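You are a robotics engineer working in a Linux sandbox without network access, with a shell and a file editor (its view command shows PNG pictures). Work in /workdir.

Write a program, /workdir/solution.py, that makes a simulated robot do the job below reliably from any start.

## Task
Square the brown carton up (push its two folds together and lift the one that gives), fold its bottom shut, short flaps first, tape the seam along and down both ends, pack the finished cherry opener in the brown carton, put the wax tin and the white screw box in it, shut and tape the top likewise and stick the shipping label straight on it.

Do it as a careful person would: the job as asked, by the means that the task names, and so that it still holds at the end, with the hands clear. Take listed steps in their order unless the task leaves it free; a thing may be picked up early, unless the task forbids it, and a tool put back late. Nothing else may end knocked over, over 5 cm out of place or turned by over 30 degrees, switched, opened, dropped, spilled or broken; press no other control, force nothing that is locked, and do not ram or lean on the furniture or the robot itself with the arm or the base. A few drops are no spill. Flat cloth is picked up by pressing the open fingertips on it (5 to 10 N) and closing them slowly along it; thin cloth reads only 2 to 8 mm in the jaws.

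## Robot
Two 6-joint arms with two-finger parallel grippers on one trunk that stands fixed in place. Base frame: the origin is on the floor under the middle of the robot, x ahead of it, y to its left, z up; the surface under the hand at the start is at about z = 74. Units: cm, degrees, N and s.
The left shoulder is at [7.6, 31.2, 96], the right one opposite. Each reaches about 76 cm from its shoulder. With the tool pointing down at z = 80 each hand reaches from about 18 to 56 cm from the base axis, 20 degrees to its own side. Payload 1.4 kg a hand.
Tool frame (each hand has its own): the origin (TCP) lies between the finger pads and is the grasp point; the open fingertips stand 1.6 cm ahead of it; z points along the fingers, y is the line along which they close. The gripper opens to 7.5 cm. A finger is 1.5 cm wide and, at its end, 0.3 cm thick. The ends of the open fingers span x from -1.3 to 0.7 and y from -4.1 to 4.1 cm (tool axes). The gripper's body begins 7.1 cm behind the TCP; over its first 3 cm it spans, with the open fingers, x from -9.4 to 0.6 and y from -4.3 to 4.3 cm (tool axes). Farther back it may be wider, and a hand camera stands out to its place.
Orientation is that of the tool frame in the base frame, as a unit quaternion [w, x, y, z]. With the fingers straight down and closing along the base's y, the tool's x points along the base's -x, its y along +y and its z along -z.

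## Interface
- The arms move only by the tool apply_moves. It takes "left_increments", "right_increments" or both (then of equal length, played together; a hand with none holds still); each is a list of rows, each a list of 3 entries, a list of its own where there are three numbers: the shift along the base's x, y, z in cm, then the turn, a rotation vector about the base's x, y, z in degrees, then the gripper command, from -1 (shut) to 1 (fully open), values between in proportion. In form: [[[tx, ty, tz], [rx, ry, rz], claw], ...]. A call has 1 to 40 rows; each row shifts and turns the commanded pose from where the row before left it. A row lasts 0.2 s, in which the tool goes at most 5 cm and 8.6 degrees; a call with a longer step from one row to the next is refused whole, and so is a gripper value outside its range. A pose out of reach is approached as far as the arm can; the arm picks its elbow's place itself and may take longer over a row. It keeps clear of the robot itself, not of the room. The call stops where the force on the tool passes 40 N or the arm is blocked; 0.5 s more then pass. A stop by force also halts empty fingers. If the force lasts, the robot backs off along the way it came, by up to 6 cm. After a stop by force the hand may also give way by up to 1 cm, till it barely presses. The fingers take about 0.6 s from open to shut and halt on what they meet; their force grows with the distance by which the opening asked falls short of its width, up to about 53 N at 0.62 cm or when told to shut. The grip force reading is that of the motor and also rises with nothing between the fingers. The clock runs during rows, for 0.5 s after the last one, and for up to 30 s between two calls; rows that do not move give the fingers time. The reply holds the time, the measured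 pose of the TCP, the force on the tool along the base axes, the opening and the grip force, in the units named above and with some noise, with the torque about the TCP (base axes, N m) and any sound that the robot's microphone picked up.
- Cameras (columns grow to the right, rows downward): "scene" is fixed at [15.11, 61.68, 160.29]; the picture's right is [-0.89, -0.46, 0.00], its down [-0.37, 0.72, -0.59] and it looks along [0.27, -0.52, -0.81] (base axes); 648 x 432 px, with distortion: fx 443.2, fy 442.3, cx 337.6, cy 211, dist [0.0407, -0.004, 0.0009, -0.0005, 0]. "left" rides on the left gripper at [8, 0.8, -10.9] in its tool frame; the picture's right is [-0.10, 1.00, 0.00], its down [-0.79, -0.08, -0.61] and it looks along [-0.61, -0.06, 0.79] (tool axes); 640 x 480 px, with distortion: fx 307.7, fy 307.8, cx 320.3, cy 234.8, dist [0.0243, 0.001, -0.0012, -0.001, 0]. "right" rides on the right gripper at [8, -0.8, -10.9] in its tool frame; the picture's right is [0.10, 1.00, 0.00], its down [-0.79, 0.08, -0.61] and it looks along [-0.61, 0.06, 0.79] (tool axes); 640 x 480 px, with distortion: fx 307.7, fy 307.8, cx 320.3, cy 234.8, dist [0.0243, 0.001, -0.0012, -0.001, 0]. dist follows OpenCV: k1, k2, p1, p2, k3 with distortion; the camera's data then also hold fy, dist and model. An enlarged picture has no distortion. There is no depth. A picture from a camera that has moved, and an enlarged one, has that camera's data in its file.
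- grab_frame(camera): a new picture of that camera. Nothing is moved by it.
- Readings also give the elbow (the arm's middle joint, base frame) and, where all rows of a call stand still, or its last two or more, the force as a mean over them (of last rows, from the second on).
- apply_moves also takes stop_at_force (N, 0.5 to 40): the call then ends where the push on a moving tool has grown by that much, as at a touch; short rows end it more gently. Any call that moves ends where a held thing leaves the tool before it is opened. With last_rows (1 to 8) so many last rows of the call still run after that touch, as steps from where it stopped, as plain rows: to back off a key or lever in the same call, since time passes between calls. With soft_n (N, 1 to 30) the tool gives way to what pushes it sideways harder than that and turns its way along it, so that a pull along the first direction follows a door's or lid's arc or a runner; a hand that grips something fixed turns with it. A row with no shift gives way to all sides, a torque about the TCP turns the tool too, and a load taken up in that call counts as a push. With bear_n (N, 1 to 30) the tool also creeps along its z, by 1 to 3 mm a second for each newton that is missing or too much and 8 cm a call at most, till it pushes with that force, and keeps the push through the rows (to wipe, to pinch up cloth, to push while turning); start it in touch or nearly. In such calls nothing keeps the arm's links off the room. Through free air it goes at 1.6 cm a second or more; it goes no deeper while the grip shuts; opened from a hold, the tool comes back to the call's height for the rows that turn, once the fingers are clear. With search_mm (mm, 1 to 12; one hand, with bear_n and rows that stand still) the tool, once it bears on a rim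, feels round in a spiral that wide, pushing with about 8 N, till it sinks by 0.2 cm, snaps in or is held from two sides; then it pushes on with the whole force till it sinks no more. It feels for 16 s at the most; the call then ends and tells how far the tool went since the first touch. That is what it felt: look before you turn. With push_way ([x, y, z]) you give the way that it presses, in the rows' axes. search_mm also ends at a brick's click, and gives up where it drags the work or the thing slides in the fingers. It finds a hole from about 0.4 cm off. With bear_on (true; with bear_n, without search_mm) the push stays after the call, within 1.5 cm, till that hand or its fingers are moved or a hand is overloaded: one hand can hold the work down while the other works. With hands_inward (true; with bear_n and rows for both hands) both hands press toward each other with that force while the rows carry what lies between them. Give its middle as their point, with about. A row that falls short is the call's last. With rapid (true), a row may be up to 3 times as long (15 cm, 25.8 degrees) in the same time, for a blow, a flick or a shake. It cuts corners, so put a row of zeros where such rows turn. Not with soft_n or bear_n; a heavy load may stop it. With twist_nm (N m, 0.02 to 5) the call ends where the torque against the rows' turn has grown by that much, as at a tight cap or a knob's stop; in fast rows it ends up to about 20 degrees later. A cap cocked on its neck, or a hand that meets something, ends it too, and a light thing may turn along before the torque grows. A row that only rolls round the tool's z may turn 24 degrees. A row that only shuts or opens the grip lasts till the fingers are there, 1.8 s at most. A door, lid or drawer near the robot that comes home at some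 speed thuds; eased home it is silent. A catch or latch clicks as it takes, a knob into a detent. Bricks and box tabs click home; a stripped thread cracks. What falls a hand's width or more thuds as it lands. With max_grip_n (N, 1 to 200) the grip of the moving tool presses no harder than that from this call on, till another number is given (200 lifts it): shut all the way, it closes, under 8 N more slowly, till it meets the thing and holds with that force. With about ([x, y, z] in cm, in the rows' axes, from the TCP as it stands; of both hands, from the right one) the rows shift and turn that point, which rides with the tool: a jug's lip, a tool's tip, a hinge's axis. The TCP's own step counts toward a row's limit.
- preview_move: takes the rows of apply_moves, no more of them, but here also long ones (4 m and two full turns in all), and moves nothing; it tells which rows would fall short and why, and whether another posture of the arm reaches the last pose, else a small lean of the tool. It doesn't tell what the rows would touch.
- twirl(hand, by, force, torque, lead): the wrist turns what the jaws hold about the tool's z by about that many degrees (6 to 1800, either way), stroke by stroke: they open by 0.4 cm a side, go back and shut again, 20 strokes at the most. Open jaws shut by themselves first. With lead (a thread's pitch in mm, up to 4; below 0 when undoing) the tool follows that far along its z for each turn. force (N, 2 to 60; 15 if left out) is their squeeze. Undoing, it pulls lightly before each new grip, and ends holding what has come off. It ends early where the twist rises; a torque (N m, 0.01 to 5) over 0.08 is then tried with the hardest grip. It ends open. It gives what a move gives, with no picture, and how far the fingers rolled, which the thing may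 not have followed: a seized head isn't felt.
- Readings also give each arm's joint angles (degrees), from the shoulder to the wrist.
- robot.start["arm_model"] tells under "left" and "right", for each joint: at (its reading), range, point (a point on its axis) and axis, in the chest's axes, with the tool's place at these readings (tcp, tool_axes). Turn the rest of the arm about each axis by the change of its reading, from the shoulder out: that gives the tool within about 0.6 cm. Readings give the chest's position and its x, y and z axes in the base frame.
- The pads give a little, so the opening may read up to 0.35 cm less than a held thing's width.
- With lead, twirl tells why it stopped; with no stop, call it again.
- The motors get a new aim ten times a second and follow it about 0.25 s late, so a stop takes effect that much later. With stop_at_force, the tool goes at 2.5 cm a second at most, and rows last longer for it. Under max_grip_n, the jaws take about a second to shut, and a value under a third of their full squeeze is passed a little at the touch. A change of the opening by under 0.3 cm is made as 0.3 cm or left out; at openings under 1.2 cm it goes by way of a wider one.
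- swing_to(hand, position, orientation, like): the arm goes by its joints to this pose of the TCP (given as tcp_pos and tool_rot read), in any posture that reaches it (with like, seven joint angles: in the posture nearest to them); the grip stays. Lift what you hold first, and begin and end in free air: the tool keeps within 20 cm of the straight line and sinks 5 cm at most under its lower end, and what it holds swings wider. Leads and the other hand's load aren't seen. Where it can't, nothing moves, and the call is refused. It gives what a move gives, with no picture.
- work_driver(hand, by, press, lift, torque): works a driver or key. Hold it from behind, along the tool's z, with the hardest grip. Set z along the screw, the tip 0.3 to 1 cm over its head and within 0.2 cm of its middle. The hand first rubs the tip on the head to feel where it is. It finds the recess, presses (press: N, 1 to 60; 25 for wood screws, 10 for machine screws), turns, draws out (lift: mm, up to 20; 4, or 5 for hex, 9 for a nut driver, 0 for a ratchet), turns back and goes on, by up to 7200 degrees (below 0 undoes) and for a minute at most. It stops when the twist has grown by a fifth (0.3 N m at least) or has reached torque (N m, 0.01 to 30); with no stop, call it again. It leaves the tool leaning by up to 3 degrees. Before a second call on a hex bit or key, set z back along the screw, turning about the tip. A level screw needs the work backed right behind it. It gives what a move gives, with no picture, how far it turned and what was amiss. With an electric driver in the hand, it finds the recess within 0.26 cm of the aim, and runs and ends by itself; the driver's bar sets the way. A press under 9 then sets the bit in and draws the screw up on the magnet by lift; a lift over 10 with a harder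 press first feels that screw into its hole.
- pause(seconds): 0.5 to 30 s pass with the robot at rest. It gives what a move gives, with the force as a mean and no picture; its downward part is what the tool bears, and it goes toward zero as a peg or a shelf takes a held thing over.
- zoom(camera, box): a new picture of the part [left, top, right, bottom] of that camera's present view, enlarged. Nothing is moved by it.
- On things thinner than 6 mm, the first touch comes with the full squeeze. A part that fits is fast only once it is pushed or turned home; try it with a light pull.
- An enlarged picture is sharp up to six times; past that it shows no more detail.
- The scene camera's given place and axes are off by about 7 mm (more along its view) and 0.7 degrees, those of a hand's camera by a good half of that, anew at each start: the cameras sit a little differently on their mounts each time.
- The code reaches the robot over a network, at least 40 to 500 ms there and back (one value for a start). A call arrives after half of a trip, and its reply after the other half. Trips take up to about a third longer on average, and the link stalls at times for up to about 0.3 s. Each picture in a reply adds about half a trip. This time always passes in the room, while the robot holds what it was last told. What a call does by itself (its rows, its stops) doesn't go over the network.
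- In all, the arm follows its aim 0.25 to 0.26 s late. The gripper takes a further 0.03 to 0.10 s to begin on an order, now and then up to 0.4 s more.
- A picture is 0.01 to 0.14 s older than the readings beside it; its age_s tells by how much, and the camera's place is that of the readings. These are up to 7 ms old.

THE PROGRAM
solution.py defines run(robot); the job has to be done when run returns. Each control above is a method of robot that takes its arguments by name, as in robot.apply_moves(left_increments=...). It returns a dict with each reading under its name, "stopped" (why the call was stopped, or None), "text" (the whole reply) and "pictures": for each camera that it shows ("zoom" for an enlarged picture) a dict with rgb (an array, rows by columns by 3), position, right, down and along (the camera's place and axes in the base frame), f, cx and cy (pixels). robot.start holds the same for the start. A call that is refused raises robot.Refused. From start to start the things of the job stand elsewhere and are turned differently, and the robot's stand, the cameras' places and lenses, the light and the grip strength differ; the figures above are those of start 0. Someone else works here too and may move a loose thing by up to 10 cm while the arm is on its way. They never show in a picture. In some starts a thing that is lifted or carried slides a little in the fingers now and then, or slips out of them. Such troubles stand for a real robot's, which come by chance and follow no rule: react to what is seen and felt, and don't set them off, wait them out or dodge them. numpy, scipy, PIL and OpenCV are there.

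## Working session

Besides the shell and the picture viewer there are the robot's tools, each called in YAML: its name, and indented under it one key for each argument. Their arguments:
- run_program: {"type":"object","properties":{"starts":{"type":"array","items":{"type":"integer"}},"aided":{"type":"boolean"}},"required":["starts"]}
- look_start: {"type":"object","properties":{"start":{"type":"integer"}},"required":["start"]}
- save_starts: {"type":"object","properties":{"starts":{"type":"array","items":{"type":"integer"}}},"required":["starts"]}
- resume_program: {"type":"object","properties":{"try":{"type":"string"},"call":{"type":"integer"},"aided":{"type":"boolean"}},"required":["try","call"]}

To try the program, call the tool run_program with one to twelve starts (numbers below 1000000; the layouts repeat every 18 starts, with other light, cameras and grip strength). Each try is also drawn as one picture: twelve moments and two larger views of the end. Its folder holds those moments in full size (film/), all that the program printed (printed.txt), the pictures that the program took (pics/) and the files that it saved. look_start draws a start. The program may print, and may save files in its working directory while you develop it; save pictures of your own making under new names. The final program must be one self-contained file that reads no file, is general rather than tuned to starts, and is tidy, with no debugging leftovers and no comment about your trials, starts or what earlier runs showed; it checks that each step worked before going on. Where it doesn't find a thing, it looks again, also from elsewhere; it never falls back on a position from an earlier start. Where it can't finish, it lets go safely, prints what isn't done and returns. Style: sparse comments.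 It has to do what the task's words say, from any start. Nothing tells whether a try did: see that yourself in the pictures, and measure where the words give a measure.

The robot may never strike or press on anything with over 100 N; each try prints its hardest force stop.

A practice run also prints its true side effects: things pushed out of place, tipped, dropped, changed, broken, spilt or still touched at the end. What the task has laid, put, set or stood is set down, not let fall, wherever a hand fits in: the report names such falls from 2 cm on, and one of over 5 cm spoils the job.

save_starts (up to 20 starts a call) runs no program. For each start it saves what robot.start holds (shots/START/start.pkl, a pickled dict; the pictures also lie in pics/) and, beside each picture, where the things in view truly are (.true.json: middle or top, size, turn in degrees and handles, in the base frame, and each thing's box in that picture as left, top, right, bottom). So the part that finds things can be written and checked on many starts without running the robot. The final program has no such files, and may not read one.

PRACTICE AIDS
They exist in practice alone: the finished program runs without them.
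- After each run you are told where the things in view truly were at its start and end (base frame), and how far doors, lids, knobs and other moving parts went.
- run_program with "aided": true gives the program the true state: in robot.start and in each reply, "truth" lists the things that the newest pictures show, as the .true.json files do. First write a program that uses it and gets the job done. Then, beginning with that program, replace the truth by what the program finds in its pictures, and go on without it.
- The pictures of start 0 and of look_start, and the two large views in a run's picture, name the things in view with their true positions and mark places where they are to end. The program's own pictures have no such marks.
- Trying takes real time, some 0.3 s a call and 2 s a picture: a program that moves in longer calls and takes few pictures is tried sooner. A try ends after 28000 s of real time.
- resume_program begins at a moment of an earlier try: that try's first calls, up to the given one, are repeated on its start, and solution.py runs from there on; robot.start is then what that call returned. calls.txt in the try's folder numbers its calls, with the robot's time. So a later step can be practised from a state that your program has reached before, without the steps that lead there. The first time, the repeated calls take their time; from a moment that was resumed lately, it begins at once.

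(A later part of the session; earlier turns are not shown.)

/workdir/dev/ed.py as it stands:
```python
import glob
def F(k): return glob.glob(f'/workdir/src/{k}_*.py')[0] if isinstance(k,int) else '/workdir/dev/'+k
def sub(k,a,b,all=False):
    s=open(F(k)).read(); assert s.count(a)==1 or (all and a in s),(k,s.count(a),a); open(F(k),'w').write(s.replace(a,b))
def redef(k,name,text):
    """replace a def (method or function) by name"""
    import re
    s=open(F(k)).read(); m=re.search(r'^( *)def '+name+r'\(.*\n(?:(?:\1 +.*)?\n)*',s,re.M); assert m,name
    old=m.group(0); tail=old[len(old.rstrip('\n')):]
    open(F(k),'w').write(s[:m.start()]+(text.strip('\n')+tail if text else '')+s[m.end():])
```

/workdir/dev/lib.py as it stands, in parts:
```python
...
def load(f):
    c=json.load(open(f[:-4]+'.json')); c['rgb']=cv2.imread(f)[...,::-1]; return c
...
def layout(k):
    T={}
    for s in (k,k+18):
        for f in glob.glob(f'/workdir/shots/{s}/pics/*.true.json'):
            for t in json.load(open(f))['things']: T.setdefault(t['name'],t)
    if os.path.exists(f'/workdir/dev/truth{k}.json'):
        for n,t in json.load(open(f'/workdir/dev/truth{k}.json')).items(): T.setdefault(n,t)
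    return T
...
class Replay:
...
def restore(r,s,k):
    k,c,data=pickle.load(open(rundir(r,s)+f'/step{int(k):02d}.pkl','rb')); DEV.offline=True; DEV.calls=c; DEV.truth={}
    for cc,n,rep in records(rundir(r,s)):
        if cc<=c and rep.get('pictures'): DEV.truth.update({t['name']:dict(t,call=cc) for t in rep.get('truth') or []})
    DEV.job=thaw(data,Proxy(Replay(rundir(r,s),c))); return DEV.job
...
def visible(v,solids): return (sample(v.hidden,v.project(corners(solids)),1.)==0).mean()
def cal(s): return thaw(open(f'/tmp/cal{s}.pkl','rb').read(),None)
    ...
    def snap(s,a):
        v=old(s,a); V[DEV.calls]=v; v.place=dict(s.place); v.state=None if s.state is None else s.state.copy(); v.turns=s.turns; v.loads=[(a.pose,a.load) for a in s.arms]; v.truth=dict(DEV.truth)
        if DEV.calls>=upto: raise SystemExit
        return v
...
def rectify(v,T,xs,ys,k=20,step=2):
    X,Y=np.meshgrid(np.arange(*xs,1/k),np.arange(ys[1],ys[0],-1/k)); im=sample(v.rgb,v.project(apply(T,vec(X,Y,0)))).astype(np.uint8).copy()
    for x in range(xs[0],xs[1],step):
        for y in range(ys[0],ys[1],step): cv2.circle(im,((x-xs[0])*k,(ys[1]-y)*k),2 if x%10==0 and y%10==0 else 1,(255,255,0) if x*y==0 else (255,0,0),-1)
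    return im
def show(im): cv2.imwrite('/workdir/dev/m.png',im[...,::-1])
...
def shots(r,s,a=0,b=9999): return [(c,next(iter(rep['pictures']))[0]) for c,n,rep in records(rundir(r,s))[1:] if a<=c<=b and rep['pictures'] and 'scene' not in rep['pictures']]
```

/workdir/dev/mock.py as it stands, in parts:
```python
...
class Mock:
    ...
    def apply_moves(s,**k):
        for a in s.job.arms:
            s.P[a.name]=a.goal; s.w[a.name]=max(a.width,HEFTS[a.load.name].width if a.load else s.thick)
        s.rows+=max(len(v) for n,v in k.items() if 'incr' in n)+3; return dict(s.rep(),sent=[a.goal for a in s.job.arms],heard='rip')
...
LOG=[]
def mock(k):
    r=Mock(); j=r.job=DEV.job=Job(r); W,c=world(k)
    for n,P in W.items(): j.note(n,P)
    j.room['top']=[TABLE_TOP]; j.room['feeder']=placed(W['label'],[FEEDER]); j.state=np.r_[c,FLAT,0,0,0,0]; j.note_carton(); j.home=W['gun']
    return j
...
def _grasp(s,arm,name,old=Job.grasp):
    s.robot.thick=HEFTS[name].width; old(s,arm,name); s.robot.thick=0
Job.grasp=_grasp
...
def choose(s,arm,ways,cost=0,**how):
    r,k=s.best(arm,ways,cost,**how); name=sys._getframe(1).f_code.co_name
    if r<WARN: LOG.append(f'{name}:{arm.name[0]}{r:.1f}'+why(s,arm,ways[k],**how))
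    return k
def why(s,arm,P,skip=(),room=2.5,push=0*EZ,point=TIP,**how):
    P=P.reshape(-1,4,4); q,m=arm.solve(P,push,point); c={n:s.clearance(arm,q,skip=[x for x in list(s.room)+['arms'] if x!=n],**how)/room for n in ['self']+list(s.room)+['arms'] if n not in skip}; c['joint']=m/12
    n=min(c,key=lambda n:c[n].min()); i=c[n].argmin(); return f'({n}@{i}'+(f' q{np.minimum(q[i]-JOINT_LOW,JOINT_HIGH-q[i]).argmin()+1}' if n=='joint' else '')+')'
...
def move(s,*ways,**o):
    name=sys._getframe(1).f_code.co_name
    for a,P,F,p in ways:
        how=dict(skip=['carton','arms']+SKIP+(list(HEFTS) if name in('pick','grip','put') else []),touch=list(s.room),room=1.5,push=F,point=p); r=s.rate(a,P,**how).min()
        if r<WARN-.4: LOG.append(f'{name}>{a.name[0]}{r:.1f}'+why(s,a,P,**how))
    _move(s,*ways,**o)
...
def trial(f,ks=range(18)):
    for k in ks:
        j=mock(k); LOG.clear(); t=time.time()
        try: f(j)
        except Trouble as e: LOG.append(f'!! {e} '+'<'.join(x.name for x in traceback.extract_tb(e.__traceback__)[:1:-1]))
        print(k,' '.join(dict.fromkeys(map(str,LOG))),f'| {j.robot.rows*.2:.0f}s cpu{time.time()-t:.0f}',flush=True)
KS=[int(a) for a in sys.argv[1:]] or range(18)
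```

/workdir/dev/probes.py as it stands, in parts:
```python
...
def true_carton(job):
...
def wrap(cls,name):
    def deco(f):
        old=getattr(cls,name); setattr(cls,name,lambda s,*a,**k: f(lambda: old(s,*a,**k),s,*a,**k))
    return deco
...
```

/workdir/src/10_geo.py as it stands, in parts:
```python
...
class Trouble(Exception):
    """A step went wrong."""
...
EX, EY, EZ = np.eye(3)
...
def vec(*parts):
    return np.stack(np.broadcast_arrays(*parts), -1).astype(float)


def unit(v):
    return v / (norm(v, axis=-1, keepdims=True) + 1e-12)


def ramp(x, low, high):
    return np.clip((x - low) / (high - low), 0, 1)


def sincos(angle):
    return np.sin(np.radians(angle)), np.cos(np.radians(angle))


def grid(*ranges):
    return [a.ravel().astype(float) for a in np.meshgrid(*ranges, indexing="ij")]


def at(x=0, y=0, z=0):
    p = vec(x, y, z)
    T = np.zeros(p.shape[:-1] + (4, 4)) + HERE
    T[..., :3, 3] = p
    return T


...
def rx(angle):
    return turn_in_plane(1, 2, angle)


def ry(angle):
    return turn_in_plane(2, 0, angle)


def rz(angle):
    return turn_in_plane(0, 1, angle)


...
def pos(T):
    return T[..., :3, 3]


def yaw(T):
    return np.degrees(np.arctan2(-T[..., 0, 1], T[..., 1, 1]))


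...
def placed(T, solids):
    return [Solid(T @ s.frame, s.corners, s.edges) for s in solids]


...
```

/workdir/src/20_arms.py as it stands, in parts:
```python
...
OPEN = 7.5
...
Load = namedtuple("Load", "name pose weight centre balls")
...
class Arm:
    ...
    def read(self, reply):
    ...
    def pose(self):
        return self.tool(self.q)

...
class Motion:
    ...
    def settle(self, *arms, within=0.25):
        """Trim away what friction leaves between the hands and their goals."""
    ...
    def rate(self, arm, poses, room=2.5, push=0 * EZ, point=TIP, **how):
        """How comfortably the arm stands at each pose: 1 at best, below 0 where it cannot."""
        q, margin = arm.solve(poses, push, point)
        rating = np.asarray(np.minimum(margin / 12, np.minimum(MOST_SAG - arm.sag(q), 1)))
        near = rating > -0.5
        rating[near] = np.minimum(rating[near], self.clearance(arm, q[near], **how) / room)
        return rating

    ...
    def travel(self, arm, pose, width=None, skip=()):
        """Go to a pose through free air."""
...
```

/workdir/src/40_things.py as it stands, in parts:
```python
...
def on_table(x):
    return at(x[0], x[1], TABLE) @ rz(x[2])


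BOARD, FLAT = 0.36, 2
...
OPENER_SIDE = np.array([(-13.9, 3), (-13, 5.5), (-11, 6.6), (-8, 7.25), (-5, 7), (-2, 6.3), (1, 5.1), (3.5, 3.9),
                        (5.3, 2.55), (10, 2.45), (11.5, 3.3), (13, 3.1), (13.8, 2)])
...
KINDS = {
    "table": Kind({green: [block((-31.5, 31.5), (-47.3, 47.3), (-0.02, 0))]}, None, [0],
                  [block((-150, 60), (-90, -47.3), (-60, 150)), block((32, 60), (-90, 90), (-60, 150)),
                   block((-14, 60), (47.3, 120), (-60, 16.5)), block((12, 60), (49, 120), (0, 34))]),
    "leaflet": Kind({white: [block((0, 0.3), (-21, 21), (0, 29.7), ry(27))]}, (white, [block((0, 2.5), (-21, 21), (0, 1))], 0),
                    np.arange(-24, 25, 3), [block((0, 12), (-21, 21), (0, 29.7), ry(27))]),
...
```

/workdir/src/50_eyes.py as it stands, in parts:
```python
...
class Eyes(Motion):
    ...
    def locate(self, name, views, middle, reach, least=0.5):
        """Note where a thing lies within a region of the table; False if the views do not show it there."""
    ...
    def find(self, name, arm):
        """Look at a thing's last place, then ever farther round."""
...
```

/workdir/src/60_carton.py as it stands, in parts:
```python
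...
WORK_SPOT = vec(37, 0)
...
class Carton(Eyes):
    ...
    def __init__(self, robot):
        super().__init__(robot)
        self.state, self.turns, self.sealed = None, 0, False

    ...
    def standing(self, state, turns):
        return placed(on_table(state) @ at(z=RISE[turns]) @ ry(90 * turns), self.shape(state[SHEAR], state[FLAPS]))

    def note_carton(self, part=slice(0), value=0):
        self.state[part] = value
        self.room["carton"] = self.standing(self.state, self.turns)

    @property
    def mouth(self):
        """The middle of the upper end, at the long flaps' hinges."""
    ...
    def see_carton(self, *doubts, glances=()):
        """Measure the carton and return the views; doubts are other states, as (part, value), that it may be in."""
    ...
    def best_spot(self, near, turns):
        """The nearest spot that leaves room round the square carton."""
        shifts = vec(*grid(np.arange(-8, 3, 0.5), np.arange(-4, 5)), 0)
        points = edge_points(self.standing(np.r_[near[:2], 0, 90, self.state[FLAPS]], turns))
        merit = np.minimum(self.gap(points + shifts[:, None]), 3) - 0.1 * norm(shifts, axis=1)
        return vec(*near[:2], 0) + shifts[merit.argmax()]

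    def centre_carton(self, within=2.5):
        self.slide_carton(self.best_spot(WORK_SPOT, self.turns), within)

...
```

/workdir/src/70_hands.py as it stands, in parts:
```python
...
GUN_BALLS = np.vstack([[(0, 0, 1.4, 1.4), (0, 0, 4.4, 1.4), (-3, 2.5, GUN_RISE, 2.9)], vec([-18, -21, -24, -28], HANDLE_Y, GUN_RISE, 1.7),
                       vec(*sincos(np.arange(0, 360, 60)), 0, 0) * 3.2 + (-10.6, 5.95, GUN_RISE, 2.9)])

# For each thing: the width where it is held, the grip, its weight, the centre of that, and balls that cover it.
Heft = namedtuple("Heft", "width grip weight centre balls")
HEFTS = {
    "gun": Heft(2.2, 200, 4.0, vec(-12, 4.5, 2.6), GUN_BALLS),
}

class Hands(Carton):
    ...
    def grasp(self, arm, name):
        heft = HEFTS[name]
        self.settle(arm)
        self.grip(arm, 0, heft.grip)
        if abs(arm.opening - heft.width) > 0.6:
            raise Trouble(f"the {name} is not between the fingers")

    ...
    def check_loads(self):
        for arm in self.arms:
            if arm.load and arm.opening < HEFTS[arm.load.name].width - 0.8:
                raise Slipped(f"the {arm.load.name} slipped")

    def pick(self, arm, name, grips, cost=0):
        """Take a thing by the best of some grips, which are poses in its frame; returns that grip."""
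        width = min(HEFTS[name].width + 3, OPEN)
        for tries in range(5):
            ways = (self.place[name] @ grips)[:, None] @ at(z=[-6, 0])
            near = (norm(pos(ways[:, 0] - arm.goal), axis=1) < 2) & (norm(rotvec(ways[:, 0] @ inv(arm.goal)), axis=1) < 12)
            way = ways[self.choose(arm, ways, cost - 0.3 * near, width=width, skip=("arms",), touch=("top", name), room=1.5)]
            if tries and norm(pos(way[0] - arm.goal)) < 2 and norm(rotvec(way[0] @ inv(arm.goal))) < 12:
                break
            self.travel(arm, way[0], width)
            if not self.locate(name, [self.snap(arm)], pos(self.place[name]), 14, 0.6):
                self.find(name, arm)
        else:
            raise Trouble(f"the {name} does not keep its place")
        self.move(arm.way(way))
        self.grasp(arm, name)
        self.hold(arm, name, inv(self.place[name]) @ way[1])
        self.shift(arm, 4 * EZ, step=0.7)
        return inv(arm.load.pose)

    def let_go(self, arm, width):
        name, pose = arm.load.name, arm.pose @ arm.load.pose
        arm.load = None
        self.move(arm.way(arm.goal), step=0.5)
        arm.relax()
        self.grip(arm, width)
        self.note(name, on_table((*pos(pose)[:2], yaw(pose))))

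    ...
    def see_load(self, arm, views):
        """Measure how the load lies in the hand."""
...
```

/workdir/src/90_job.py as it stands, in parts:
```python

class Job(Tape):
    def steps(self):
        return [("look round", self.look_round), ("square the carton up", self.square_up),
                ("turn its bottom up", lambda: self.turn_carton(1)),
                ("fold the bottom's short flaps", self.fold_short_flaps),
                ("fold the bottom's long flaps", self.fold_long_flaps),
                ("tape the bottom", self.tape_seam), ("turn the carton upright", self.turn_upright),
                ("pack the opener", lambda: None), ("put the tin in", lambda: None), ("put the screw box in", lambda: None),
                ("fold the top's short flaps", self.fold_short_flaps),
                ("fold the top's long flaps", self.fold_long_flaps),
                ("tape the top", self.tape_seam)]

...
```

```bash
cd /workdir && cat dev/lib.py dev/hooks.py dev/build.py; ls runs | tail -8; dev/py -c "
exec(open('dev/lib.py').read())
import json
T=layout(14)
for n,t in T.items(): print(n,{k:v for k,v in t.items() if k not in('name','box')})
" 2>&1 | cut -c1-260 | grep -v 'brown carton '
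```

```text
import glob,pickle,json,sys,time,os
for _f in sorted(glob.glob('/workdir/src/[0-9]*.py')): exec(compile(open(_f).read(),_f,'exec'))
np.set_printoptions(precision=2,suppress=True,linewidth=200)
def load(f):
    c=json.load(open(f[:-4]+'.json')); c['rgb']=cv2.imread(f)[...,::-1]; return c
def draw(v,solids,im=None,col=(255,0,255)):
    im=v.rgb.copy() if im is None else im
    cs,_=cv2.findContours(v.paint(solids).astype(np.uint8),cv2.RETR_LIST,cv2.CHAIN_APPROX_NONE); cv2.drawContours(im,cs,-1,col,1); return im
def mont(ims,cols=3,w=640,f='/workdir/dev/m.png',h=None):
    ims=[cv2.resize(i,(w,h or w*3//4),interpolation=cv2.INTER_AREA) for i in ims]
    while len(ims)%cols: ims.append(ims[0]*0)
    cv2.imwrite(f,np.vstack([np.hstack(ims[i:i+cols]) for i in range(0,len(ims),cols)])[...,::-1])
def layout(k):
    T={}
    for s in (k,k+18):
        for f in glob.glob(f'/workdir/shots/{s}/pics/*.true.json'):
            for t in json.load(open(f))['things']: T.setdefault(t['name'],t)
    if os.path.exists(f'/workdir/dev/truth{k}.json'):
        for n,t in json.load(open(f'/workdir/dev/truth{k}.json')).items(): T.setdefault(n,t)
    return T
def hooks():
    for f in ('hooks.py','probes.py'):
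        if os.path.exists('/workdir/dev/'+f): exec(compile(open('/workdir/dev/'+f).read(),f,'exec'),globals())
def records(d):
    R=[]; f=open(d+'/rec.pkl','rb')
    while True:
        try: c,n,r=pickle.load(f)
        except Exception: break
        if n=='sent': R[-1][2]['sent']=r
        else: R.append((c,n,r))
    files=sorted(glob.glob(d+'/pics/*.png'),key=lambda f:int(os.path.basename(f).split('_')[0])); P=[p for c,n,r in R[1:] for p in r['pictures'].values()]
    for p,f in zip(P,files[len(files)-len(P):]): p['file']=f
    return R
class Replay:
    Refused=KeyError
    def __init__(s,d,call=0): R=records(d); s.start=R[0][2]; s.R=[r for r in R[1:] if r[0]>call]; s.last=s.start
    def apply_moves(s,**k):
        if not s.R: raise SystemExit
        if s.R[0][1] in('apply_moves','pause','swing_to'): s.last=s.R.pop(0)[2]; return s.last
        return dict(s.last,stopped=None)
    pause=swing_to=apply_moves
    def grab_frame(s,camera,**k):
        while s.R and s.R[0][1] in('apply_moves','pause','swing_to'): DEV.job.take(dict(s.apply_moves(),stopped=None))
        if not s.R: raise SystemExit
        c,n,r=s.R.pop(0); DEV.calls=c-1
        return dict(r,pictures={n:dict(p,rgb=cv2.imread(p['file'])[...,::-1]) for n,p in r['pictures'].items()})
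def rundir(r,s): return f'/workdir/runs/{int(r):03d}_start{s}'
def restore(r,s,k):
    k,c,data=pickle.load(open(rundir(r,s)+f'/step{int(k):02d}.pkl','rb')); DEV.offline=True; DEV.calls=c; DEV.truth={}
    for cc,n,rep in records(rundir(r,s)):
        if cc<=c and rep.get('pictures'): DEV.truth.update({t['name']:dict(t,call=cc) for t in rep.get('truth') or []})
    DEV.job=thaw(data,Proxy(Replay(rundir(r,s),c))); return DEV.job
hooks()
def crop(v,solids,pad=1.25,out=400,over=None):
    uv=v.project(corners(solids)); c=(uv.min(0)+uv.max(0))/2; k=min(8,out/((uv.max(0)-uv.min(0))*(1,4/3)).max()/pad)
    import copy; w=copy.copy(v); o=vec(out/2,out*3/8)-c*k
    w.rgb=cv2.warpAffine(v.rgb,np.array([[k,0,o[0]],[0,k,o[1]]]),(out,out*3//4)); w.f=v.f*k; w.mid=v.mid*k+o; w.rim=w.rgb[...,0]>0; im=None
    for s,col in zip([solids] if over is None else over,[(255,0,255),(0,255,0),(255,0,0),(0,255,255)]*9): im=draw(w,s,im,col)
    return w.rgb if im is None else im
def visible(v,solids): return (sample(v.hidden,v.project(corners(solids)),1.)==0).mean()
def cal(s): return thaw(open(f'/tmp/cal{s}.pkl','rb').read(),None)
STARTS=(0,1,2,3,4,5,7,10,11,13,15,16)
def gather(r,s,k,upto=9999):
    """replay a step and keep every view, with copies of the job's state at that time"""
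    import copy
    global say
    j=restore(r,s,k); V={}; old=Job.snap; keep=say; say=lambda *a: None
    def snap(s,a):
        v=old(s,a); V[DEV.calls]=v; v.place=dict(s.place); v.state=None if s.state is None else s.state.copy(); v.turns=s.turns; v.loads=[(a.pose,a.load) for a in s.arms]; v.truth=dict(DEV.truth)
        if DEV.calls>=upto: raise SystemExit
        return v
    Job.snap=snap
    try: j.work(k)
    except SystemExit: pass
    Job.snap=old; say=keep; return j,V
def rectify(v,T,xs,ys,k=20,step=2):
    X,Y=np.meshgrid(np.arange(*xs,1/k),np.arange(ys[1],ys[0],-1/k)); im=sample(v.rgb,v.project(apply(T,vec(X,Y,0)))).astype(np.uint8).copy()
    for x in range(xs[0],xs[1],step):
        for y in range(ys[0],ys[1],step): cv2.circle(im,((x-xs[0])*k,(ys[1]-y)*k),2 if x%10==0 and y%10==0 else 1,(255,255,0) if x*y==0 else (255,0,0),-1)
    return im
def show(im): cv2.imwrite('/workdir/dev/m.png',im[...,::-1])
def view_at(j,r,s,call):
    """the view taken at a call, with the job's arms set as they stood"""
    for c,n,rep in records(rundir(r,s)):
        if c>call: break
        if rep.get('pictures') and rep.get('truth'): DEV.truth.update({t['name']:dict(t,call=c) for t in rep['truth']})
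        if 'sent' in rep:
            for a,S in zip(j.arms,rep['sent']): a.sent=None if rep['stopped'] else S; a.read(rep); a.relax()
        last=rep
    DEV.calls=call
    if not last.get('pictures'): return
    n,p=next(iter(last['pictures'].items()))
    class R:
        def grab_frame(s,camera): return dict(pictures={n:dict(p,rgb=cv2.imread(p['file'])[...,::-1])})
    keep=j.robot; j.robot=R(); v=Eyes.snap(j,getattr(j,n)); j.robot=keep; return v
def shots(r,s,a=0,b=9999): return [(c,next(iter(rep['pictures']))[0]) for c,n,rep in records(rundir(r,s))[1:] if a<=c<=b and rep['pictures'] and 'scene' not in rep['pictures']]


# ======================= development hooks =======================
import pickle, io, time, base64, zlib, traceback, sys, os
cv2.setNumThreads(1)
np.set_printoptions(precision=1,suppress=True,linewidth=250)
class DEV: calls=0; resume=None; truth={}; job=None; log=None; t=0; stop=None; verbose=False; offline=False; start=None; t0=time.process_time()
def say(*a): print(' '.join(' '.join(str(round(float(x),2)) if isinstance(x,(float,np.floating)) else str(x) for x in a).split()).replace('[ ','['),flush=True)
def freeze(job):
    G=globals()
    class P(pickle.Pickler):
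        def persistent_id(s,o):
            if o is job.robot: return 'robot'
            n=getattr(o,'__name__',None) if callable(o) else None
            if n and G.get(n) is o: return n
    f=io.BytesIO(); P(f).dump(job); return f.getvalue()
def thaw(data,robot):
    class U(pickle.Unpickler):
        def persistent_load(s,n): return robot if n=='robot' else globals()[n]
    job=U(io.BytesIO(data)).load(); keep=Eyes.__init__; Eyes.__init__=lambda s,r: None
    job.__dict__={**Job(robot).__dict__,**job.__dict__}; Eyes.__init__=keep; return job
class Proxy:
    def __init__(s,robot): s.r=robot; s.start=robot.start; s.Refused=robot.Refused; s.note('start',{},robot.start)
    def note(s,name,kw,rep):
        DEV.t=rep.get('t',DEV.t)
        if rep.get('truth') and rep.get('pictures'): DEV.truth.update({t['name']:dict(t,call=DEV.calls) for t in rep['truth']})
        if DEV.offline: return
        if DEV.log is None: DEV.log=open('rec.pkl','wb')
        r=dict(rep); r['pictures']={n:{k:v for k,v in p.items() if k!='rgb' or name=='start'} for n,p in (rep.get('pictures') or {}).items()}
        pickle.dump((DEV.calls,name,r),DEV.log); DEV.log.flush()
    def __getattr__(s,name):
        f=getattr(s.r,name)
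        def g(**kw):
            rep=f(**kw); DEV.calls+=1; s.note(name,kw,rep); return rep
        return g
_take=Motion.take
def take(self,reply):
    if 'sent' in reply:
        for a,s in zip(self.arms,reply['sent']): a.sent=s
    if not DEV.offline: pickle.dump((DEV.calls,'sent',[a.sent for a in self.arms]),DEV.log)
    h=reply.get('heard')
    if reply['stopped'] or (h and str(h)!='rip') or 'out of reach' in reply['text']:
        say(f'#{DEV.calls}',(reply['stopped'] or '')[:70],h or '','REACH' if 'out of reach' in reply['text'] else '','<'.join(f'{f.name}' for f in traceback.extract_stack()[-3:-7:-1]))
    _take(self,reply)
    if DEV.verbose: say(f'#{DEV.calls}',*[x for a in self.arms for x in (a.name[0],apply(a.pose,a.point),'e',apply(a.pose,a.point)-apply(a.goal,a.point),'F',a.felt().round(0),a.opening)],h or '')
Motion.take=take
_attempt=Job.attempt
def checkpoint(self,k):
    if not DEV.offline: pickle.dump((k,DEV.calls,freeze(self)),open(f'step{k:02d}.pkl','wb'))
def attempt(self,k,step):
    checkpoint(self,k)
    if DEV.stop is not None and k>=DEV.stop: say('halt at',k,f'#{DEV.calls} t{DEV.t:.0f} cpu{time.process_time()-DEV.t0:.0f}'); raise SystemExit
    say(f'== {k} {self.steps()[k][0]} #{DEV.calls} t{DEV.t:.0f} cpu{time.process_time()-DEV.t0:.0f}')
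    _attempt(self,k,step)
    if k==len(self.steps())-1: checkpoint(self,k+1); say(f'== end #{DEV.calls} t{DEV.t:.0f} cpu{time.process_time()-DEV.t0:.0f}')
Job.attempt=attempt
def run(robot):
    try:
        if DEV.resume:
            k,DEV.calls,data=DEV.resume; DEV.job=job=thaw(data,Proxy(robot))
        else: k=0; DEV.job=job=Job(Proxy(robot))
        if DEV.start: k=DEV.start(job,k)
        if k is not None: job.work(k)
    except SystemExit: pass
    except Exception: print(traceback.format_exc()[-1500:])
    if not DEV.offline: print(' '*2500)
"""build.py [final] [extra.py ...] [from=RUN:START:STEP] [stop=K] [v]"""
import sys,glob,pickle,base64,zlib,os
src=''.join(open(f).read() for f in sorted(glob.glob('/workdir/src/[0-9]*.py')))
A=sys.argv[1:]
if 'final' not in A:
    src="import os; os.environ['OPENBLAS_NUM_THREADS']='1'; "+src+open('/workdir/dev/hooks.py').read()
    if os.path.exists('/workdir/dev/probes.py'): src+=open('/workdir/dev/probes.py').read()
    for a in A:
        if a.endswith('.py'): src+=open('/workdir/dev/'+a).read()
        if a=='v': src+='DEV.verbose=True\n'
        if a.startswith('stop='): src+=f'DEV.stop={a[5:]}\n'
        if a.startswith('from='):
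            r,s,k=a[5:].split(':'); d=f'{int(r):03d}_start{s}'; st=pickle.load(open(f'/workdir/runs/{d}/step{int(k):02d}.pkl','rb'))
            src+=f'DEV.resume=pickle.loads(zlib.decompress(base64.b64decode({base64.b64encode(zlib.compress(pickle.dumps(st)))!r})))\n'; print('resume',d,'call',st[1])
compile(src,'s','exec'); open('/workdir/solution.py','w').write(src); print(len(src.splitlines()),'lines')
import subprocess
r=subprocess.run(['/workdir/dev/py','-c','''
import runpy,ast,builtins
G=runpy.run_path("/workdir/solution.py"); T=ast.parse(open("/workdir/solution.py").read())
N=list(ast.walk(T))
known=set(G)|set(dir(builtins))|{n.id for n in N if isinstance(n,ast.Name) and not isinstance(n.ctx,ast.Load)}|{n.arg for n in N if isinstance(n,ast.arg)}|{getattr(n,"name",0) for n in N}
bad={n.id for n in N if isinstance(n,ast.Name)}-known
A={n.attr for n in N if isinstance(n,ast.Attribute) and isinstance(n.ctx,ast.Store)}|set(dir(G["Job"]))|set(dir(G["Arm"]))|set(dir(G["View"]))
bad|={n.attr for n in N if isinstance(n,ast.Attribute) and getattr(n.value,"id",0) in("self","arm")}-A
if bad: print("UNDEFINED",bad)
'''],capture_output=True,text=True); print((r.stdout+r.stderr)[-600:],end='')
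068_start14
069_start1
070_start14
071_start14
072_start14
073_start14
074_start14
075_start14
finished cherry opener {'centre': [40.0, 30.8, 76.0], 'size': [28.0, 14.6, 4.1], 'yaw': 174.0, 'tilt': 0, 'foot_top_z': [74.0, 78.1], 'handles': [[36.5, 31.1, 77.2]]}
wax tin {'centre': [60.0, 28.8, 75.1], 'size': [5.0, 5.0, 2.2], 'yaw': -141.0, 'tilt': 0, 'foot_top_z': [74.0, 76.2]}
white screw box {'centre': [63.5, 18.6, 75.0], 'size': [5.5, 4.0, 2.0], 'yaw': 111.0, 'tilt': 0, 'foot_top_z': [74.0, 76.0]}
shipping label {'centre': [63.3, -39.1, 81.5], 'size': [7.6, 11.4, 0.0], 'yaw': -77.0, 'tilt': 0, 'foot_top_z': [81.4, 81.6]}
wax rag {'centre': [53.5, 59.3, 90.1], 'corners': [[63.6, 69.9, 90.1], [42.7, 69.8, 90.1], [42.8, 49.1, 90.1], [63.7, 49.1, 90.1]], 'top_z': 90.3, 'own_corners': [[42.7, 69.8, 90.1], [42.8, 49.1, 90.1], [63.7, 49.1, 90.1], [63.6, 69.9, 90.1]], 'lies_open': 1.0
blue tape gun {'centre': [40.4, -42.6, 76.9], 'size': [30.7, 12.5, 5.8], 'yaw': 10.0, 'tilt': 0, 'foot_top_z': [74.0, 79.8], 'handles': [[31.5, -45.9, 76.9]]}
leaflet {'centre': [70.1, -8.3, 87.3], 'size': [42.0, 19.3, 26.5], 'yaw': -90.0, 'tilt': 0, 'foot_top_z': [74.0, 100.5]}
```

```bash
cd /workdir && cat > dev/t.py <<'E'
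exec(open('/workdir/dev/lib.py').read())
j=restore(71,14,7)
print(shots(71,14,300,340))
import glob
print(sorted(glob.glob('/workdir/runs/071_start14/film/*'))[:14])
E
dev/py dev/t.py; cat dev/fm.py; dev/py dev/fm.py 71 14 f-1 324
```

```text
[(300, 'r'), (303, 'l'), (305, 'r'), (308, 'l'), (309, 'r'), (314, 'l'), (316, 'r'), (319, 'l'), (320, 'r'), (324, 'l'), (326, 'r'), (328, 'l'), (330, 'r'), (333, 'l'), (334, 'r'), (338, 'l'), (340, 'r')]
['/workdir/runs/071_start14/film/00_306s.png', '/workdir/runs/071_start14/film/01_344s.png', '/workdir/runs/071_start14/film/02_386s.png', '/workdir/runs/071_start14/film/03_408s.png', '/workdir/runs/071_start14/film/04_453s.png', '/workdir/runs/071_start14/film/05_508s.png', '/workdir/runs/071_start14/film/06_567s.png', '/workdir/runs/071_start14/film/07_632s.png', '/workdir/runs/071_start14/film/08_710s.png', '/workdir/runs/071_start14/film/09_748s.png', '/workdir/runs/071_start14/film/10_842s.png', '/workdir/runs/071_start14/film/11_919s.png']
"""fm.py run start items...: film frames (f3), or pictures by call number (197)"""
exec(open('/workdir/dev/lib.py').read())
d=rundir(*sys.argv[1:3]); F=sorted(glob.glob(d+'/film/*')); P={c:p['file'] for c,n,r in records(d)[1:] for p in r['pictures'].values()}
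fs=[F[int(a[1:])] if a[0]=='f' else P[min(P,key=lambda c:abs(c-int(a)))] for a in sys.argv[3:]]
mont([cv2.imread(f)[...,::-1] for f in fs],min(len(fs),2 if len(fs)==4 else 3),int(os.environ.get('W',480 if len(fs)<3 else 400)))
```

View /workdir/dev/m.png

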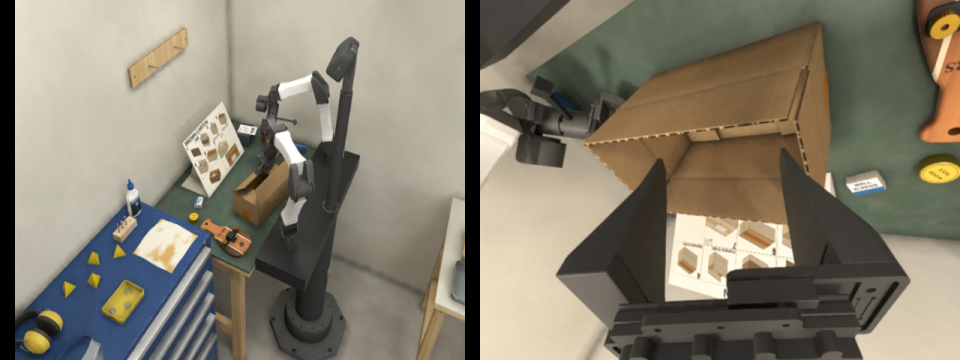

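```bash
cd /workdir && cat > dev/t.py <<'E'
exec(open('/workdir/dev/lib.py').read())
j=restore(71,14,7)
print(j.state,true_carton(j))
best=[]
for r,s in((48,0),(48,2),(48,7)):
    try: j=cal(s)
    except Exception as e: print(e); continue
    V=sorted(j.views,key=lambda v:-visible(v,j.room['opener'])/norm(pos(v.pose-j.place['opener']))**.3*(-v.pose[2,2]>.3))
    best.append(rectify(V[0],j.place['opener']@at(z=1.9),(-16,16),(-9,9),14))
show(np.hstack(best))
E
dev/py dev/t.py
```

```text
[39.9  0.3 -0.8 89.4  2.7  2.9  0.9  0.9] (array([20.2,  0.1, -2. , 89.4,  1.3,  0. ,  0.4, -0. ]), 90, 88.4)Traceback (most recent call last):
  File "/workdir/dev/t.py", line 8, in <module>
    V=sorted(j.views,key=lambda v:-visible(v,j.room['opener'])/norm(pos(v.pose-j.place['opener']))**.3*(-v.pose[2,2]>.3))
  File "/workdir/dev/t.py", line 8, in <lambda>
    V=sorted(j.views,key=lambda v:-visible(v,j.room['opener'])/norm(pos(v.pose-j.place['opener']))**.3*(-v.pose[2,2]>.3))
                                             ~~~~~~^^^^^^^^^^
KeyError: 'opener'
```

View /workdir/dev/m.png

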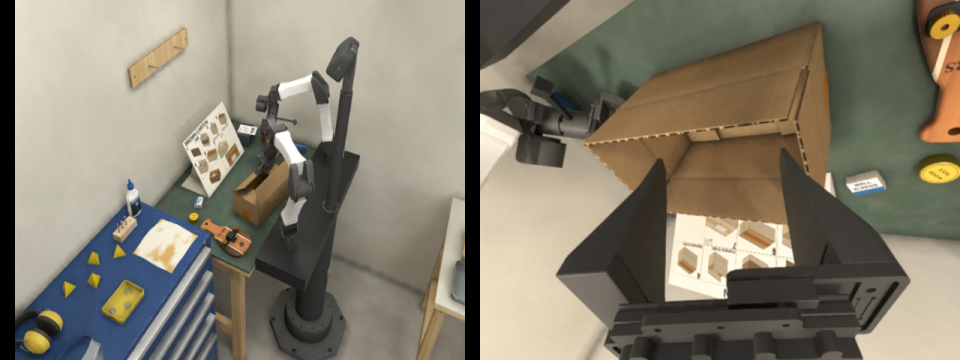

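```bash
cd /workdir && dev/pr 71 'see k' 6; cat > dev/t.py <<'E'
exec(open('/workdir/dev/lib.py').read())
best=[]
for r,s in((48,0),(48,2),(48,7)):
    j=cal(s); T=layout(s)['finished cherry opener']; j.room={}
    j.locate('opener',j.views,vec(*T['centre']),20)
    V=sorted(j.views,key=lambda v:-visible(v,j.room['opener'])/norm(pos(v.pose-j.place['opener']))**.3*(-v.pose[2,2]>.3))
    best.append(rectify(V[0],j.place['opener']@at(z=1.9),(-16,16),(-9,9),14))
show(np.hstack(best))
E
dev/py dev/t.py
```

```text
--- 071_start14
#418 see k-1 [34. 1.3 -3.7] 89 51 92 30 92 d [0.1 -0.1 0.2] m0.88/5 | e [0.2 0.2 0.1] 89 53 96 30 96 tilt 90
#428 see k-1 [37.6 0.3 0.6] 89 54 92 22 92 d [0.6 0.3 0.6] m0.76/1 | e [0.6 0. 0.9] 89 53 96 30 96 tilt 90
#440 see k-1 [33.1 1.7 -7.7] 89 53 92 22 92 d [-4.4 1.4 -8.3] m0.87/3 | e [0.2 0. 0. ] 89 53 95 23 95 tilt 90
#447 see k-1 [32.8 1.8 -7.2] 89 52 92 24 92 d [-0.3 0.1 0.5] m0.81/5 | e [-0.1 0.1 0.5] 89 53 95 23 95 tilt 90
#456 see k-1 [37.2 0.5 -0.7] 89 54 92 22 92 d [0.2 0.5 -0.7] m0.93/1 | e [0.1 0.1 0.1] 89 53 95 23 95 tilt 90
#470 see k-1 [32.7 2.1 -8.5] 89 53 92 22 92 d [-4.5 1.6 -7.8] m0.88/3 | e [0.1 0.1 0.4] 89 53 95 23 95 tilt 90Traceback (most recent call last):
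  File "/workdir/dev/t.py", line 5, in <module>
    j.locate('opener',j.views,vec(*T['centre']),20)
    ~~~~~~~~^^^^^^^^^^^^^^^^^^^^^^^^^^^^^^^^^^^^^^^
  File "probes.py", line 15, in <lambda>
  File "probes.py", line 84, in _
  File "probes.py", line 15, in <lambda>
  File "/workdir/src/50_eyes.py", line 118, in locate
    places = [vec(*pos(self.place[name])[:2], yaw(self.place[name]))] if name in self.place else []
                                                                                 ^^^^^^^^^^
AttributeError: 'Job' object has no attribute 'place'
```

```bash
cd /workdir && sed -i 's/j.room={}/j.room={}; j.place={}/' dev/t.py && dev/py dev/t.py; dev/pr 71 '#32[0-9] see' 6
```

```text
--- 071_start14
#326 see k-1 [39.9 0.3 -0.8] 89 3 3 1 1 d [-0.1 0.3 -0.8] m0.96/1 | e [-0.1 -0. 0.1] 89 1 0 0 0 tilt 90
```

View /workdir/dev/m.png

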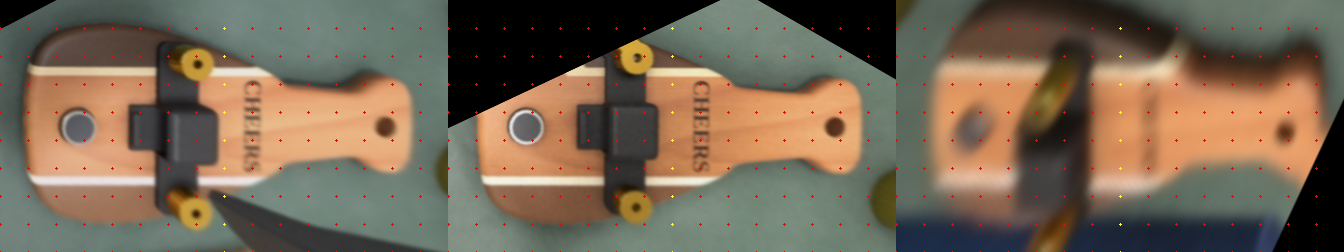

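```bash
cd /workdir && cat > src/80_pack.py <<'E'


# ---------------------------------------------------------------- packing

FLOOR = 2 * BOARD
RESTS = at([2.2, 8.4, -10], 0, 1.9)  # flat places on the opener
HEIGHTS = vec(26, 22, 19, 16, 12, 8, 4, 1.5)


def grips_on(name):
    """Grips in a thing's frame, with the hand leaning toward its camera, and what each costs."""
    if name == "opener":
        spin, tilt = grid((0, 180), (0, 5))
        return at(-3.5, 0, 3.6) @ rz(spin) @ ry(180 - tilt), tilt / 50
    spin, askew, tilt = grid(np.arange(0, 360, 90), np.arange(-40, 41, 10) if name == "tin" else np.arange(-21, 22, 7), np.arange(0, 51, 10))
    cost = tilt / 200 + (np.abs(askew) / 40 + spin % 180 * (0.002 + np.abs(askew) / 1500) if name == "box" else 0)
    return at(z=1.9) @ rz(spin + askew) @ ry(180 - tilt), cost


class Packing(Tape):
    """Lowers the opener to the carton's floor, and sets the small things on it."""

    def ways_in(self, arm, name, grip):
        """Ways from above the flaps down to each free place; while high up, the hand leans toward its shoulder."""
        if name == "opener":
            places = at(z=FLOOR) @ rz([90, -90])
        else:
            spots = pos(self.packed["opener"] @ RESTS)
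            spots = [p for p in spots if all(norm(p - pos(T)) > 4 for other, T in self.packed.items() if other != "opener")]
            places = np.concatenate([at(*p) @ rz(vec(75, 90, 105, -75, -90, -105) - yaw(grip)) for p in spots])
        places = on_table(self.state) @ places
        low = self.rate(arm, at(z=HEIGHTS[-1]) @ places @ grip, 1, skip=("arms",), touch=("top",))
        pitch, slant, level = (a[:, None] for a in grid((0, 8, 16, 24), (0, 8, 16, 24), (2, 6, 10)))
        share = ramp(HEIGHTS, level, HEIGHTS[0])
        leaning = rx(-arm.side * slant * share) @ ry(-pitch * share)
        ways = [at(z=HEIGHTS) @ at(*pos(place)) @ leaning @ at(*-pos(place)) @ place @ grip for place in places[np.argsort(-low)[:3]]]
        return np.concatenate(ways), np.tile((pitch + slant)[:, 0] / 300, len(ways))

    def plan_packing(self, name):
        """The hand to use, and each grip's cost once the way into the carton is counted."""
        grips, cost = grips_on(name)
        kinds = np.round(grips[:, 2, 2] + (grips[:, 1, 1] if name == "opener" else 0), 3)
        plans = []
        for arm in self.arms:
            inward = np.zeros(len(grips))
            for kind in set(kinds):
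                grip = grips[kinds == kind][0]
                arm.load = Load(name, inv(grip), *HEFTS[name][2:])
                inward[kinds == kind] = self.best(arm, *self.ways_in(arm, name, grip), room=1, skip=("arms", name), touch=("top",))[0]
                arm.load = None
            taking = self.rate(arm, self.place[name] @ grips, 1.5, skip=("arms",), width=OPEN, touch=("top", name))
            plans.append(((np.minimum(taking, inward) - cost).max(), arm, cost + 3 * np.maximum(0.7 - inward, 0)))
        return max(plans, key=lambda plan: plan[0])[1:]

    def pack(self, name):
        arm = next((arm for arm in self.arms if arm.load), None)
        if not arm:
            if not self.packed:
                self.see_carton()
                self.centre_carton()
            self.find(name, self.left)
            arm, cost = self.plan_packing(name)
            self.pick(arm, name, grips_on(name)[0], cost)
        self.see_carton()
        self.see_load(arm, [self.snap(arm)])
        ways, cost = self.ways_in(arm, name, inv(arm.load.pose))
        way = ways[self.choose(arm, ways, cost, room=1, skip=("arms",), touch=("top",))]
        self.travel(arm, way[0])
        for poses in np.split(np.concatenate([way, at(z=-HEIGHTS[-1]) @ way[-1:]]), [1, 2, 4, 8]):
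            self.settle(arm)
            self.move(arm.way(poses), step=1)
            self.check_loads()
            if (arm.pose - arm.goal)[2, 3] > 1.2:
                self.move(arm.way(way[way[:, 2, 3] > arm.goal[2, 3]][::-1]))
                raise Trouble(f"the {name} caught on the carton")
        self.let_go(arm, min(arm.opening + 2, OPEN))
        self.packed[name] = inv(on_table(self.state)) @ self.place[name] @ at(z=FLOOR + 1.9 * (name != "opener"))
        del self.room[name]
        self.note_carton()
        self.move(arm.way(way[::-1]))
        self.snap(arm)
        arm.idle = True
E
cat > /tmp/e.py <<'E'
exec(open('/workdir/dev/ed.py').read())
sub(60,"self.state, self.turns, self.sealed = None, 0, False","self.state, self.turns, self.sealed, self.packed = None, 0, False, {}")
sub(60,"""        self.room["carton"] = self.standing(self.state, self.turns)
""","""        self.room["carton"] = self.standing(self.state, self.turns)
        for name, pose in self.packed.items():
            self.room["carton"] += placed(on_table(self.state) @ pose, KINDS[name].bulk)
""")
sub(70,'''# For each thing: the width where it is held, the grip, its weight, the centre of that, and balls that cover it.
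Heft = namedtuple("Heft", "width grip weight centre balls")
HEFTS = {
    "gun": Heft(2.2, 200, 4.0, vec(-12, 4.5, 2.6), GUN_BALLS),
}''','''OPENER_BALLS = np.vstack([vec(*(OPENER_SIDE * (1, s) - 0.95 * unit(OPENER_SIDE ** 3 * (1, 8 * s))).T, 0.95, 0.95) for s in (1, 0, -1)])

# For each thing: the widths where it is held, the grip, its weight, the centre of that, and balls that cover it.
Heft = namedtuple("Heft", "widths grip weight centre balls")
HEFTS = {
    "gun": Heft([2.2], 200, 4.0, vec(-12, 4.5, 2.6), GUN_BALLS),
    "opener": Heft([3.7], 200, 3.5, vec(-3, 0, 1.2), OPENER_BALLS),
    "tin": Heft([5.0], 20, 0.4, EZ, vec(*sincos(np.arange(0, 360, 60)), 0, 0) * 1.5 + (0, 0, 1.1, 1.1)),
    "box": Heft([4.0, 5.5], 15, 0.3, EZ, vec(*grid((-1.8, 0, 1.8), (-1, 1)), 1, 1)),
}''')
sub(70,"ROLLER_RISE" if False else "if abs(arm.opening - heft.width) > 0.6:","if min(abs(arm.opening - width) for width in heft.widths) > 0.6:")
sub(70,"arm.opening < HEFTS[arm.load.name].width - 0.8","arm.opening < HEFTS[arm.load.name].widths[0] - 0.8")
sub(90,"arm.opening < HEFTS[arm.load.name].width - 0.8","arm.opening < HEFTS[arm.load.name].widths[0] - 0.8")
sub(70,"width = min(HEFTS[name].width + 3, OPEN)","width = min(HEFTS[name].widths[-1] + 2.6, OPEN)")
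sub(70,"2.9)])\n\nOPENER","2.9)])\nOPENER")
sub('mock.py',"HEFTS[a.load.name].width","HEFTS[a.load.name].widths[0]")
sub('mock.py',"HEFTS[name].width","HEFTS[name].widths[0]")
E
python3 /tmp/e.py; cat dev/both; cat > dev/t.py <<'E'
exec(open('/workdir/dev/mock.py').read())
@wrap(Job,'pack')
def _(go,s,n):
    LOG.append(n[:3].upper()); go(); LOG.append(f'@{s.packed[n][1,3]:.0f}'+' '*len(LOG))
@wrap(Job,'pick')
def _(go,s,a,n,*r):
    g=go(); LOG.append(f'{a.name[0]} t{np.degrees(np.arccos(-g[2,2])):.0f} y{yaw(g):.0f}'); return g
def f(j):
    for a in j.arms: a.base=at(-1)
    j.sealed=True; j.turns=-1; j.state[3]=90; j.note_carton(); j.note_carton(slice(3),j.best_spot(WORK_SPOT,-1))
    for a in j.arms: a.idle=True
    for n in('opener','tin','box'): j.pack(n)
trial(f,KS)
E
dev/both dev/t.py | tr -s ' '
```

```text
#!/bin/bash
cd /workdir; dev/py $1 0 1 2 3 4 5 6 7 8 > /tmp/o1 2>&1 & dev/py $1 9 10 11 12 13 14 15 16 17 > /tmp/o2 2>&1; wait; cat /tmp/o1 /tmp/o2
Traceback (most recent call last):
 File "/workdir/dev/t.py", line 2, in <module>
 @wrap(Job,'pack')
 ~~~~^^^^^^^^^^^^
 File "probes.py", line 15, in deco
AttributeError: type object 'Job' has no attribute 'pack'. Did you mean: 'pick'?
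Traceback (most recent call last):
 File "/workdir/dev/t.py", line 2, in <module>
 @wrap(Job,'pack')
 ~~~~^^^^^^^^^^^^
 File "probes.py", line 15, in deco
AttributeError: type object 'Job' has no attribute 'pack'. Did you mean: 'pick'?
```

```bash
cd /workdir && cat > /tmp/e.py <<'E'
exec(open('/workdir/dev/ed.py').read())
sub(90,"class Job(Tape)","class Job(Packing)")
sub(90,'''("pack the opener", lambda: None), ("put the tin in", lambda: None), ("put the screw box in", lambda: None),''',
'''("pack the opener", lambda: self.pack("opener")), ("put the tin in", lambda: self.pack("tin")),
                ("put the screw box in", lambda: self.pack("box")),''')
E
python3 /tmp/e.py; dev/both dev/t.py | tr -s ' ' | cut -c1-330
```

```text
0 OPE l t5 y0 pack:l-0.0(carton@7) @-0 TIN l t40 y-100 @-8 BOX pick:l0.5(table@1) l t50 y90 pack:l0.5(carton@5) @-2 | 177s cpu4
1 OPE pick:l-2.1(self@1) pick>l-2.1(self@1) settle>l-2.1(self@0) grip>l-2.1(self@0) l t0 y0 pack:l-0.1(carton@7) @0 TIN l t50 y-110 pack:l0.5(carton@5) @-2 BOX l t0 y69 pack:l0.1(carton@7) @10 | 180s cpu4
2 OPE l t5 y-0 pack:l-0.0(carton@7) @0 TIN l t30 y-10 @-8 BOX pick:l0.3(joint@1 q3) l t50 y69 pack:l0.5(carton@4) @-2 | 171s cpu3
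3 OPE l t0 y-0 pack:l-0.1(carton@7) @-0 TIN l t20 y-100 @-2 BOX l t30 y90 @-8 | 175s cpu4
4 OPE l t5 y0 pack:l-0.0(carton@7) @0 TIN l t30 y140 @-8 BOX l t50 y90 pack:l0.5(carton@5) @-2 | 180s cpu4
5 OPE l t5 y-0 pack:l-0.0(carton@7) @0 TIN l t40 y-50 @-8 BOX pick:l-1.6(joint@1 q3) pick>l-1.6(joint@1 q3) !! the left hand cannot reach its way move<move<pick<<lambda><_<<lambda><pack<<lambda><_<<lambda> | 121s cpu3
6 OPE l t5 y-0 pack:l-0.0(carton@7) @-0 TIN l t20 y-20 @-2 BOX l t50 y0 pack:l0.4(carton@7) @-8 | 170s cpu3
7 OPE l t5 y180 pack:l0.4(carton@7) @0 TIN l t40 y0 @-10 BOX pick:r0.2(joint@0 q3) r t30 y-14 @8 | 188s cpu4
8 OPE pick:l-1.3(self@1) pick>l-1.3(self@1) settle>l-1.3(self@0) grip>l-1.3(self@0) l t0 y0 pack:l-0.2(carton@7) @-0 TIN l t40 y180 @-8 BOX l t10 y0 pack:l0.4(carton@7) @-2 | 181s cpu4
9 OPE l t5 y0 pack:l-0.0(carton@7) @0 TIN l t20 y-20 @-2 BOX pick:l0.3(joint@1 q3) l t40 y173 @-8 | 174s cpu4
10 OPE pick:l-0.3(self@1) pick>l-0.3(self@1) settle>l-0.3(self@0) grip>l-0.3(self@0) l t0 y-0 pack:l-0.0(carton@7) @-0 TIN l t10 y170 @-2 BOX l t40 y0 @-8 | 172s cpu4
11 OPE l t5 y0 pack:l-0.0(carton@7) @0 TIN l t40 y-100 @-8 BOX l t40 y-21 pack:l0.2(carton@7) @-2 | 176s cpu3
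12 OPE l t5 y0 pack:l-0.0(carton@7) @0 TIN l t40 y-170 @-8 BOX l t40 y90 @-2 | 172s cpu3
13 OPE l t5 y0 pack:l-0.0(carton@6) @0 TIN l t40 y-70 @-8 BOX pick:l0.3(leaflet@1) l t40 y-0 pack:l0.4(carton@7) @-2 | 186s cpu4
14 OPE l t5 y-0 pack:l-0.0(carton@7) @0 TIN l t20 y160 @-2 BOX l t40 y-166 @-8 | 175s cpu4
15 OPE l t5 y0 pack:l-0.0(carton@7) @0 TIN l t40 y-90 @-8 BOX pick:l-0.4(joint@1 q3) pick>l-0.4(joint@1 q3) settle>l-0.4(joint@0 q3) grip>l-0.4(joint@0 q3) shift>l-0.4(joint@0 q3) l t50 y69 pack:l0.5(carton@7) @-2 | 175s cpu3
16 OPE l t5 y-0 pack:l-0.0(carton@7) @0 TIN l t40 y160 @-8 BOX l t20 y-173 pack:l0.3(carton@7) @-2 | 171s cpu3
17 OPE l t5 y0 pack:l-0.0(carton@7) @0 TIN l t40 y-110 @-8 BOX l t50 y180 pack:l0.3(carton@7) @-2 | 176s cpu3
```

```bash
cd /workdir && cat > dev/t2.py <<'E'
exec(open('/workdir/dev/mock.py').read())
for k in (2,5,9,15):
    j=mock(k); a=j.left; a.base=at(-1); del j.room['tin'],j.room['opener'],j.room['carton']
    P=j.place['box']; print(k,pos(P),round(yaw(P)),'chest y',j.place['table'][1,3]+47.3,'table x',j.place['table'][0,3]+31.5)
    spin,ask,t,o,z=grid(np.arange(0,360,90),np.arange(-28,29,7),(45,50,52,54,56),(0,1,1.5,2,2.5,3),(1.9,2.3))
    G=at(z=z)@rz(spin+ask)@at(-o)@ry(180-t); r=j.rate(a,P@G,1.5,skip=('arms',),width=OPEN,touch=('top','box'))
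    for oo in (0,1,1.5,2,2.5,3):
        i=np.argmax(r-9*(o!=oo)-abs(ask)/200); print('  o',oo,'r%.2f'%r[i],spin[i],ask[i],t[i],z[i],why(j,a,P@G[i],room=1.5,skip=('arms',),width=OPEN,touch=('top','box')),end='')
    print()
E
dev/py dev/t2.py
```

```text
2 [72.6 36.7 74. ] -45 chest y 46.54999999999999 table x 88.0
  o 0 r0.63 90.0 -28.0 52.0 2.3 (top@0)  o 1 r0.97 90.0 -28.0 50.0 2.3 (top@0)  o 1.5 r0.95 90.0 -21.0 50.0 2.3 (joint@0 q3)  o 2 r0.97 90.0 -21.0 50.0 2.3 (top@0)  o 2.5 r0.97 90.0 -14.0 50.0 2.3 (top@0)  o 3 r0.97 90.0 -14.0 50.0 2.3 (top@0)
5 [76.6 39.2 74. ] -104 chest y 51.54999999999999 table x 88.0
  o 0 r-0.58 90.0 21.0 56.0 2.3 (joint@0 q3)  o 1 r-0.36 90.0 7.0 56.0 2.3 (joint@0 q3)  o 1.5 r-0.05 90.0 14.0 56.0 2.3 (top@0)  o 2 r0.12 90.0 21.0 54.0 2.3 (joint@0 q3)  o 2.5 r0.29 90.0 14.0 54.0 2.3 (top@0)  o 3 r0.29 90.0 7.0 54.0 2.3 (top@0)
9 [68.7 40.5 74. ] -148 chest y 51.54999999999999 table x 83.0
  o 0 r0.97 180.0 0.0 50.0 2.3 (top@0)  o 1 r1.00 180.0 0.0 45.0 1.9 (box@0)  o 1.5 r1.00 180.0 0.0 45.0 1.9 (box@0)  o 2 r1.00 180.0 0.0 45.0 1.9 (box@0)  o 2.5 r1.00 180.0 0.0 45.0 1.9 (box@0)  o 3 r1.00 180.0 0.0 45.0 1.9 (top@0)
15 [73.8 41.4 74. ] -51 chest y 51.54999999999999 table x 88.0
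  o 0 r0.26 90.0 -21.0 54.0 2.3 (joint@0 q3)  o 1 r0.54 90.0 -28.0 52.0 2.3 (joint@0 q3)  o 1.5 r0.63 90.0 -21.0 52.0 2.3 (top@0)  o 2 r0.73 90.0 -28.0 50.0 2.3 (joint@0 q3)  o 2.5 r0.97 90.0 -28.0 50.0 2.3 (top@0)  o 3 r0.97 90.0 -21.0 50.0 2.3 (top@0)
```

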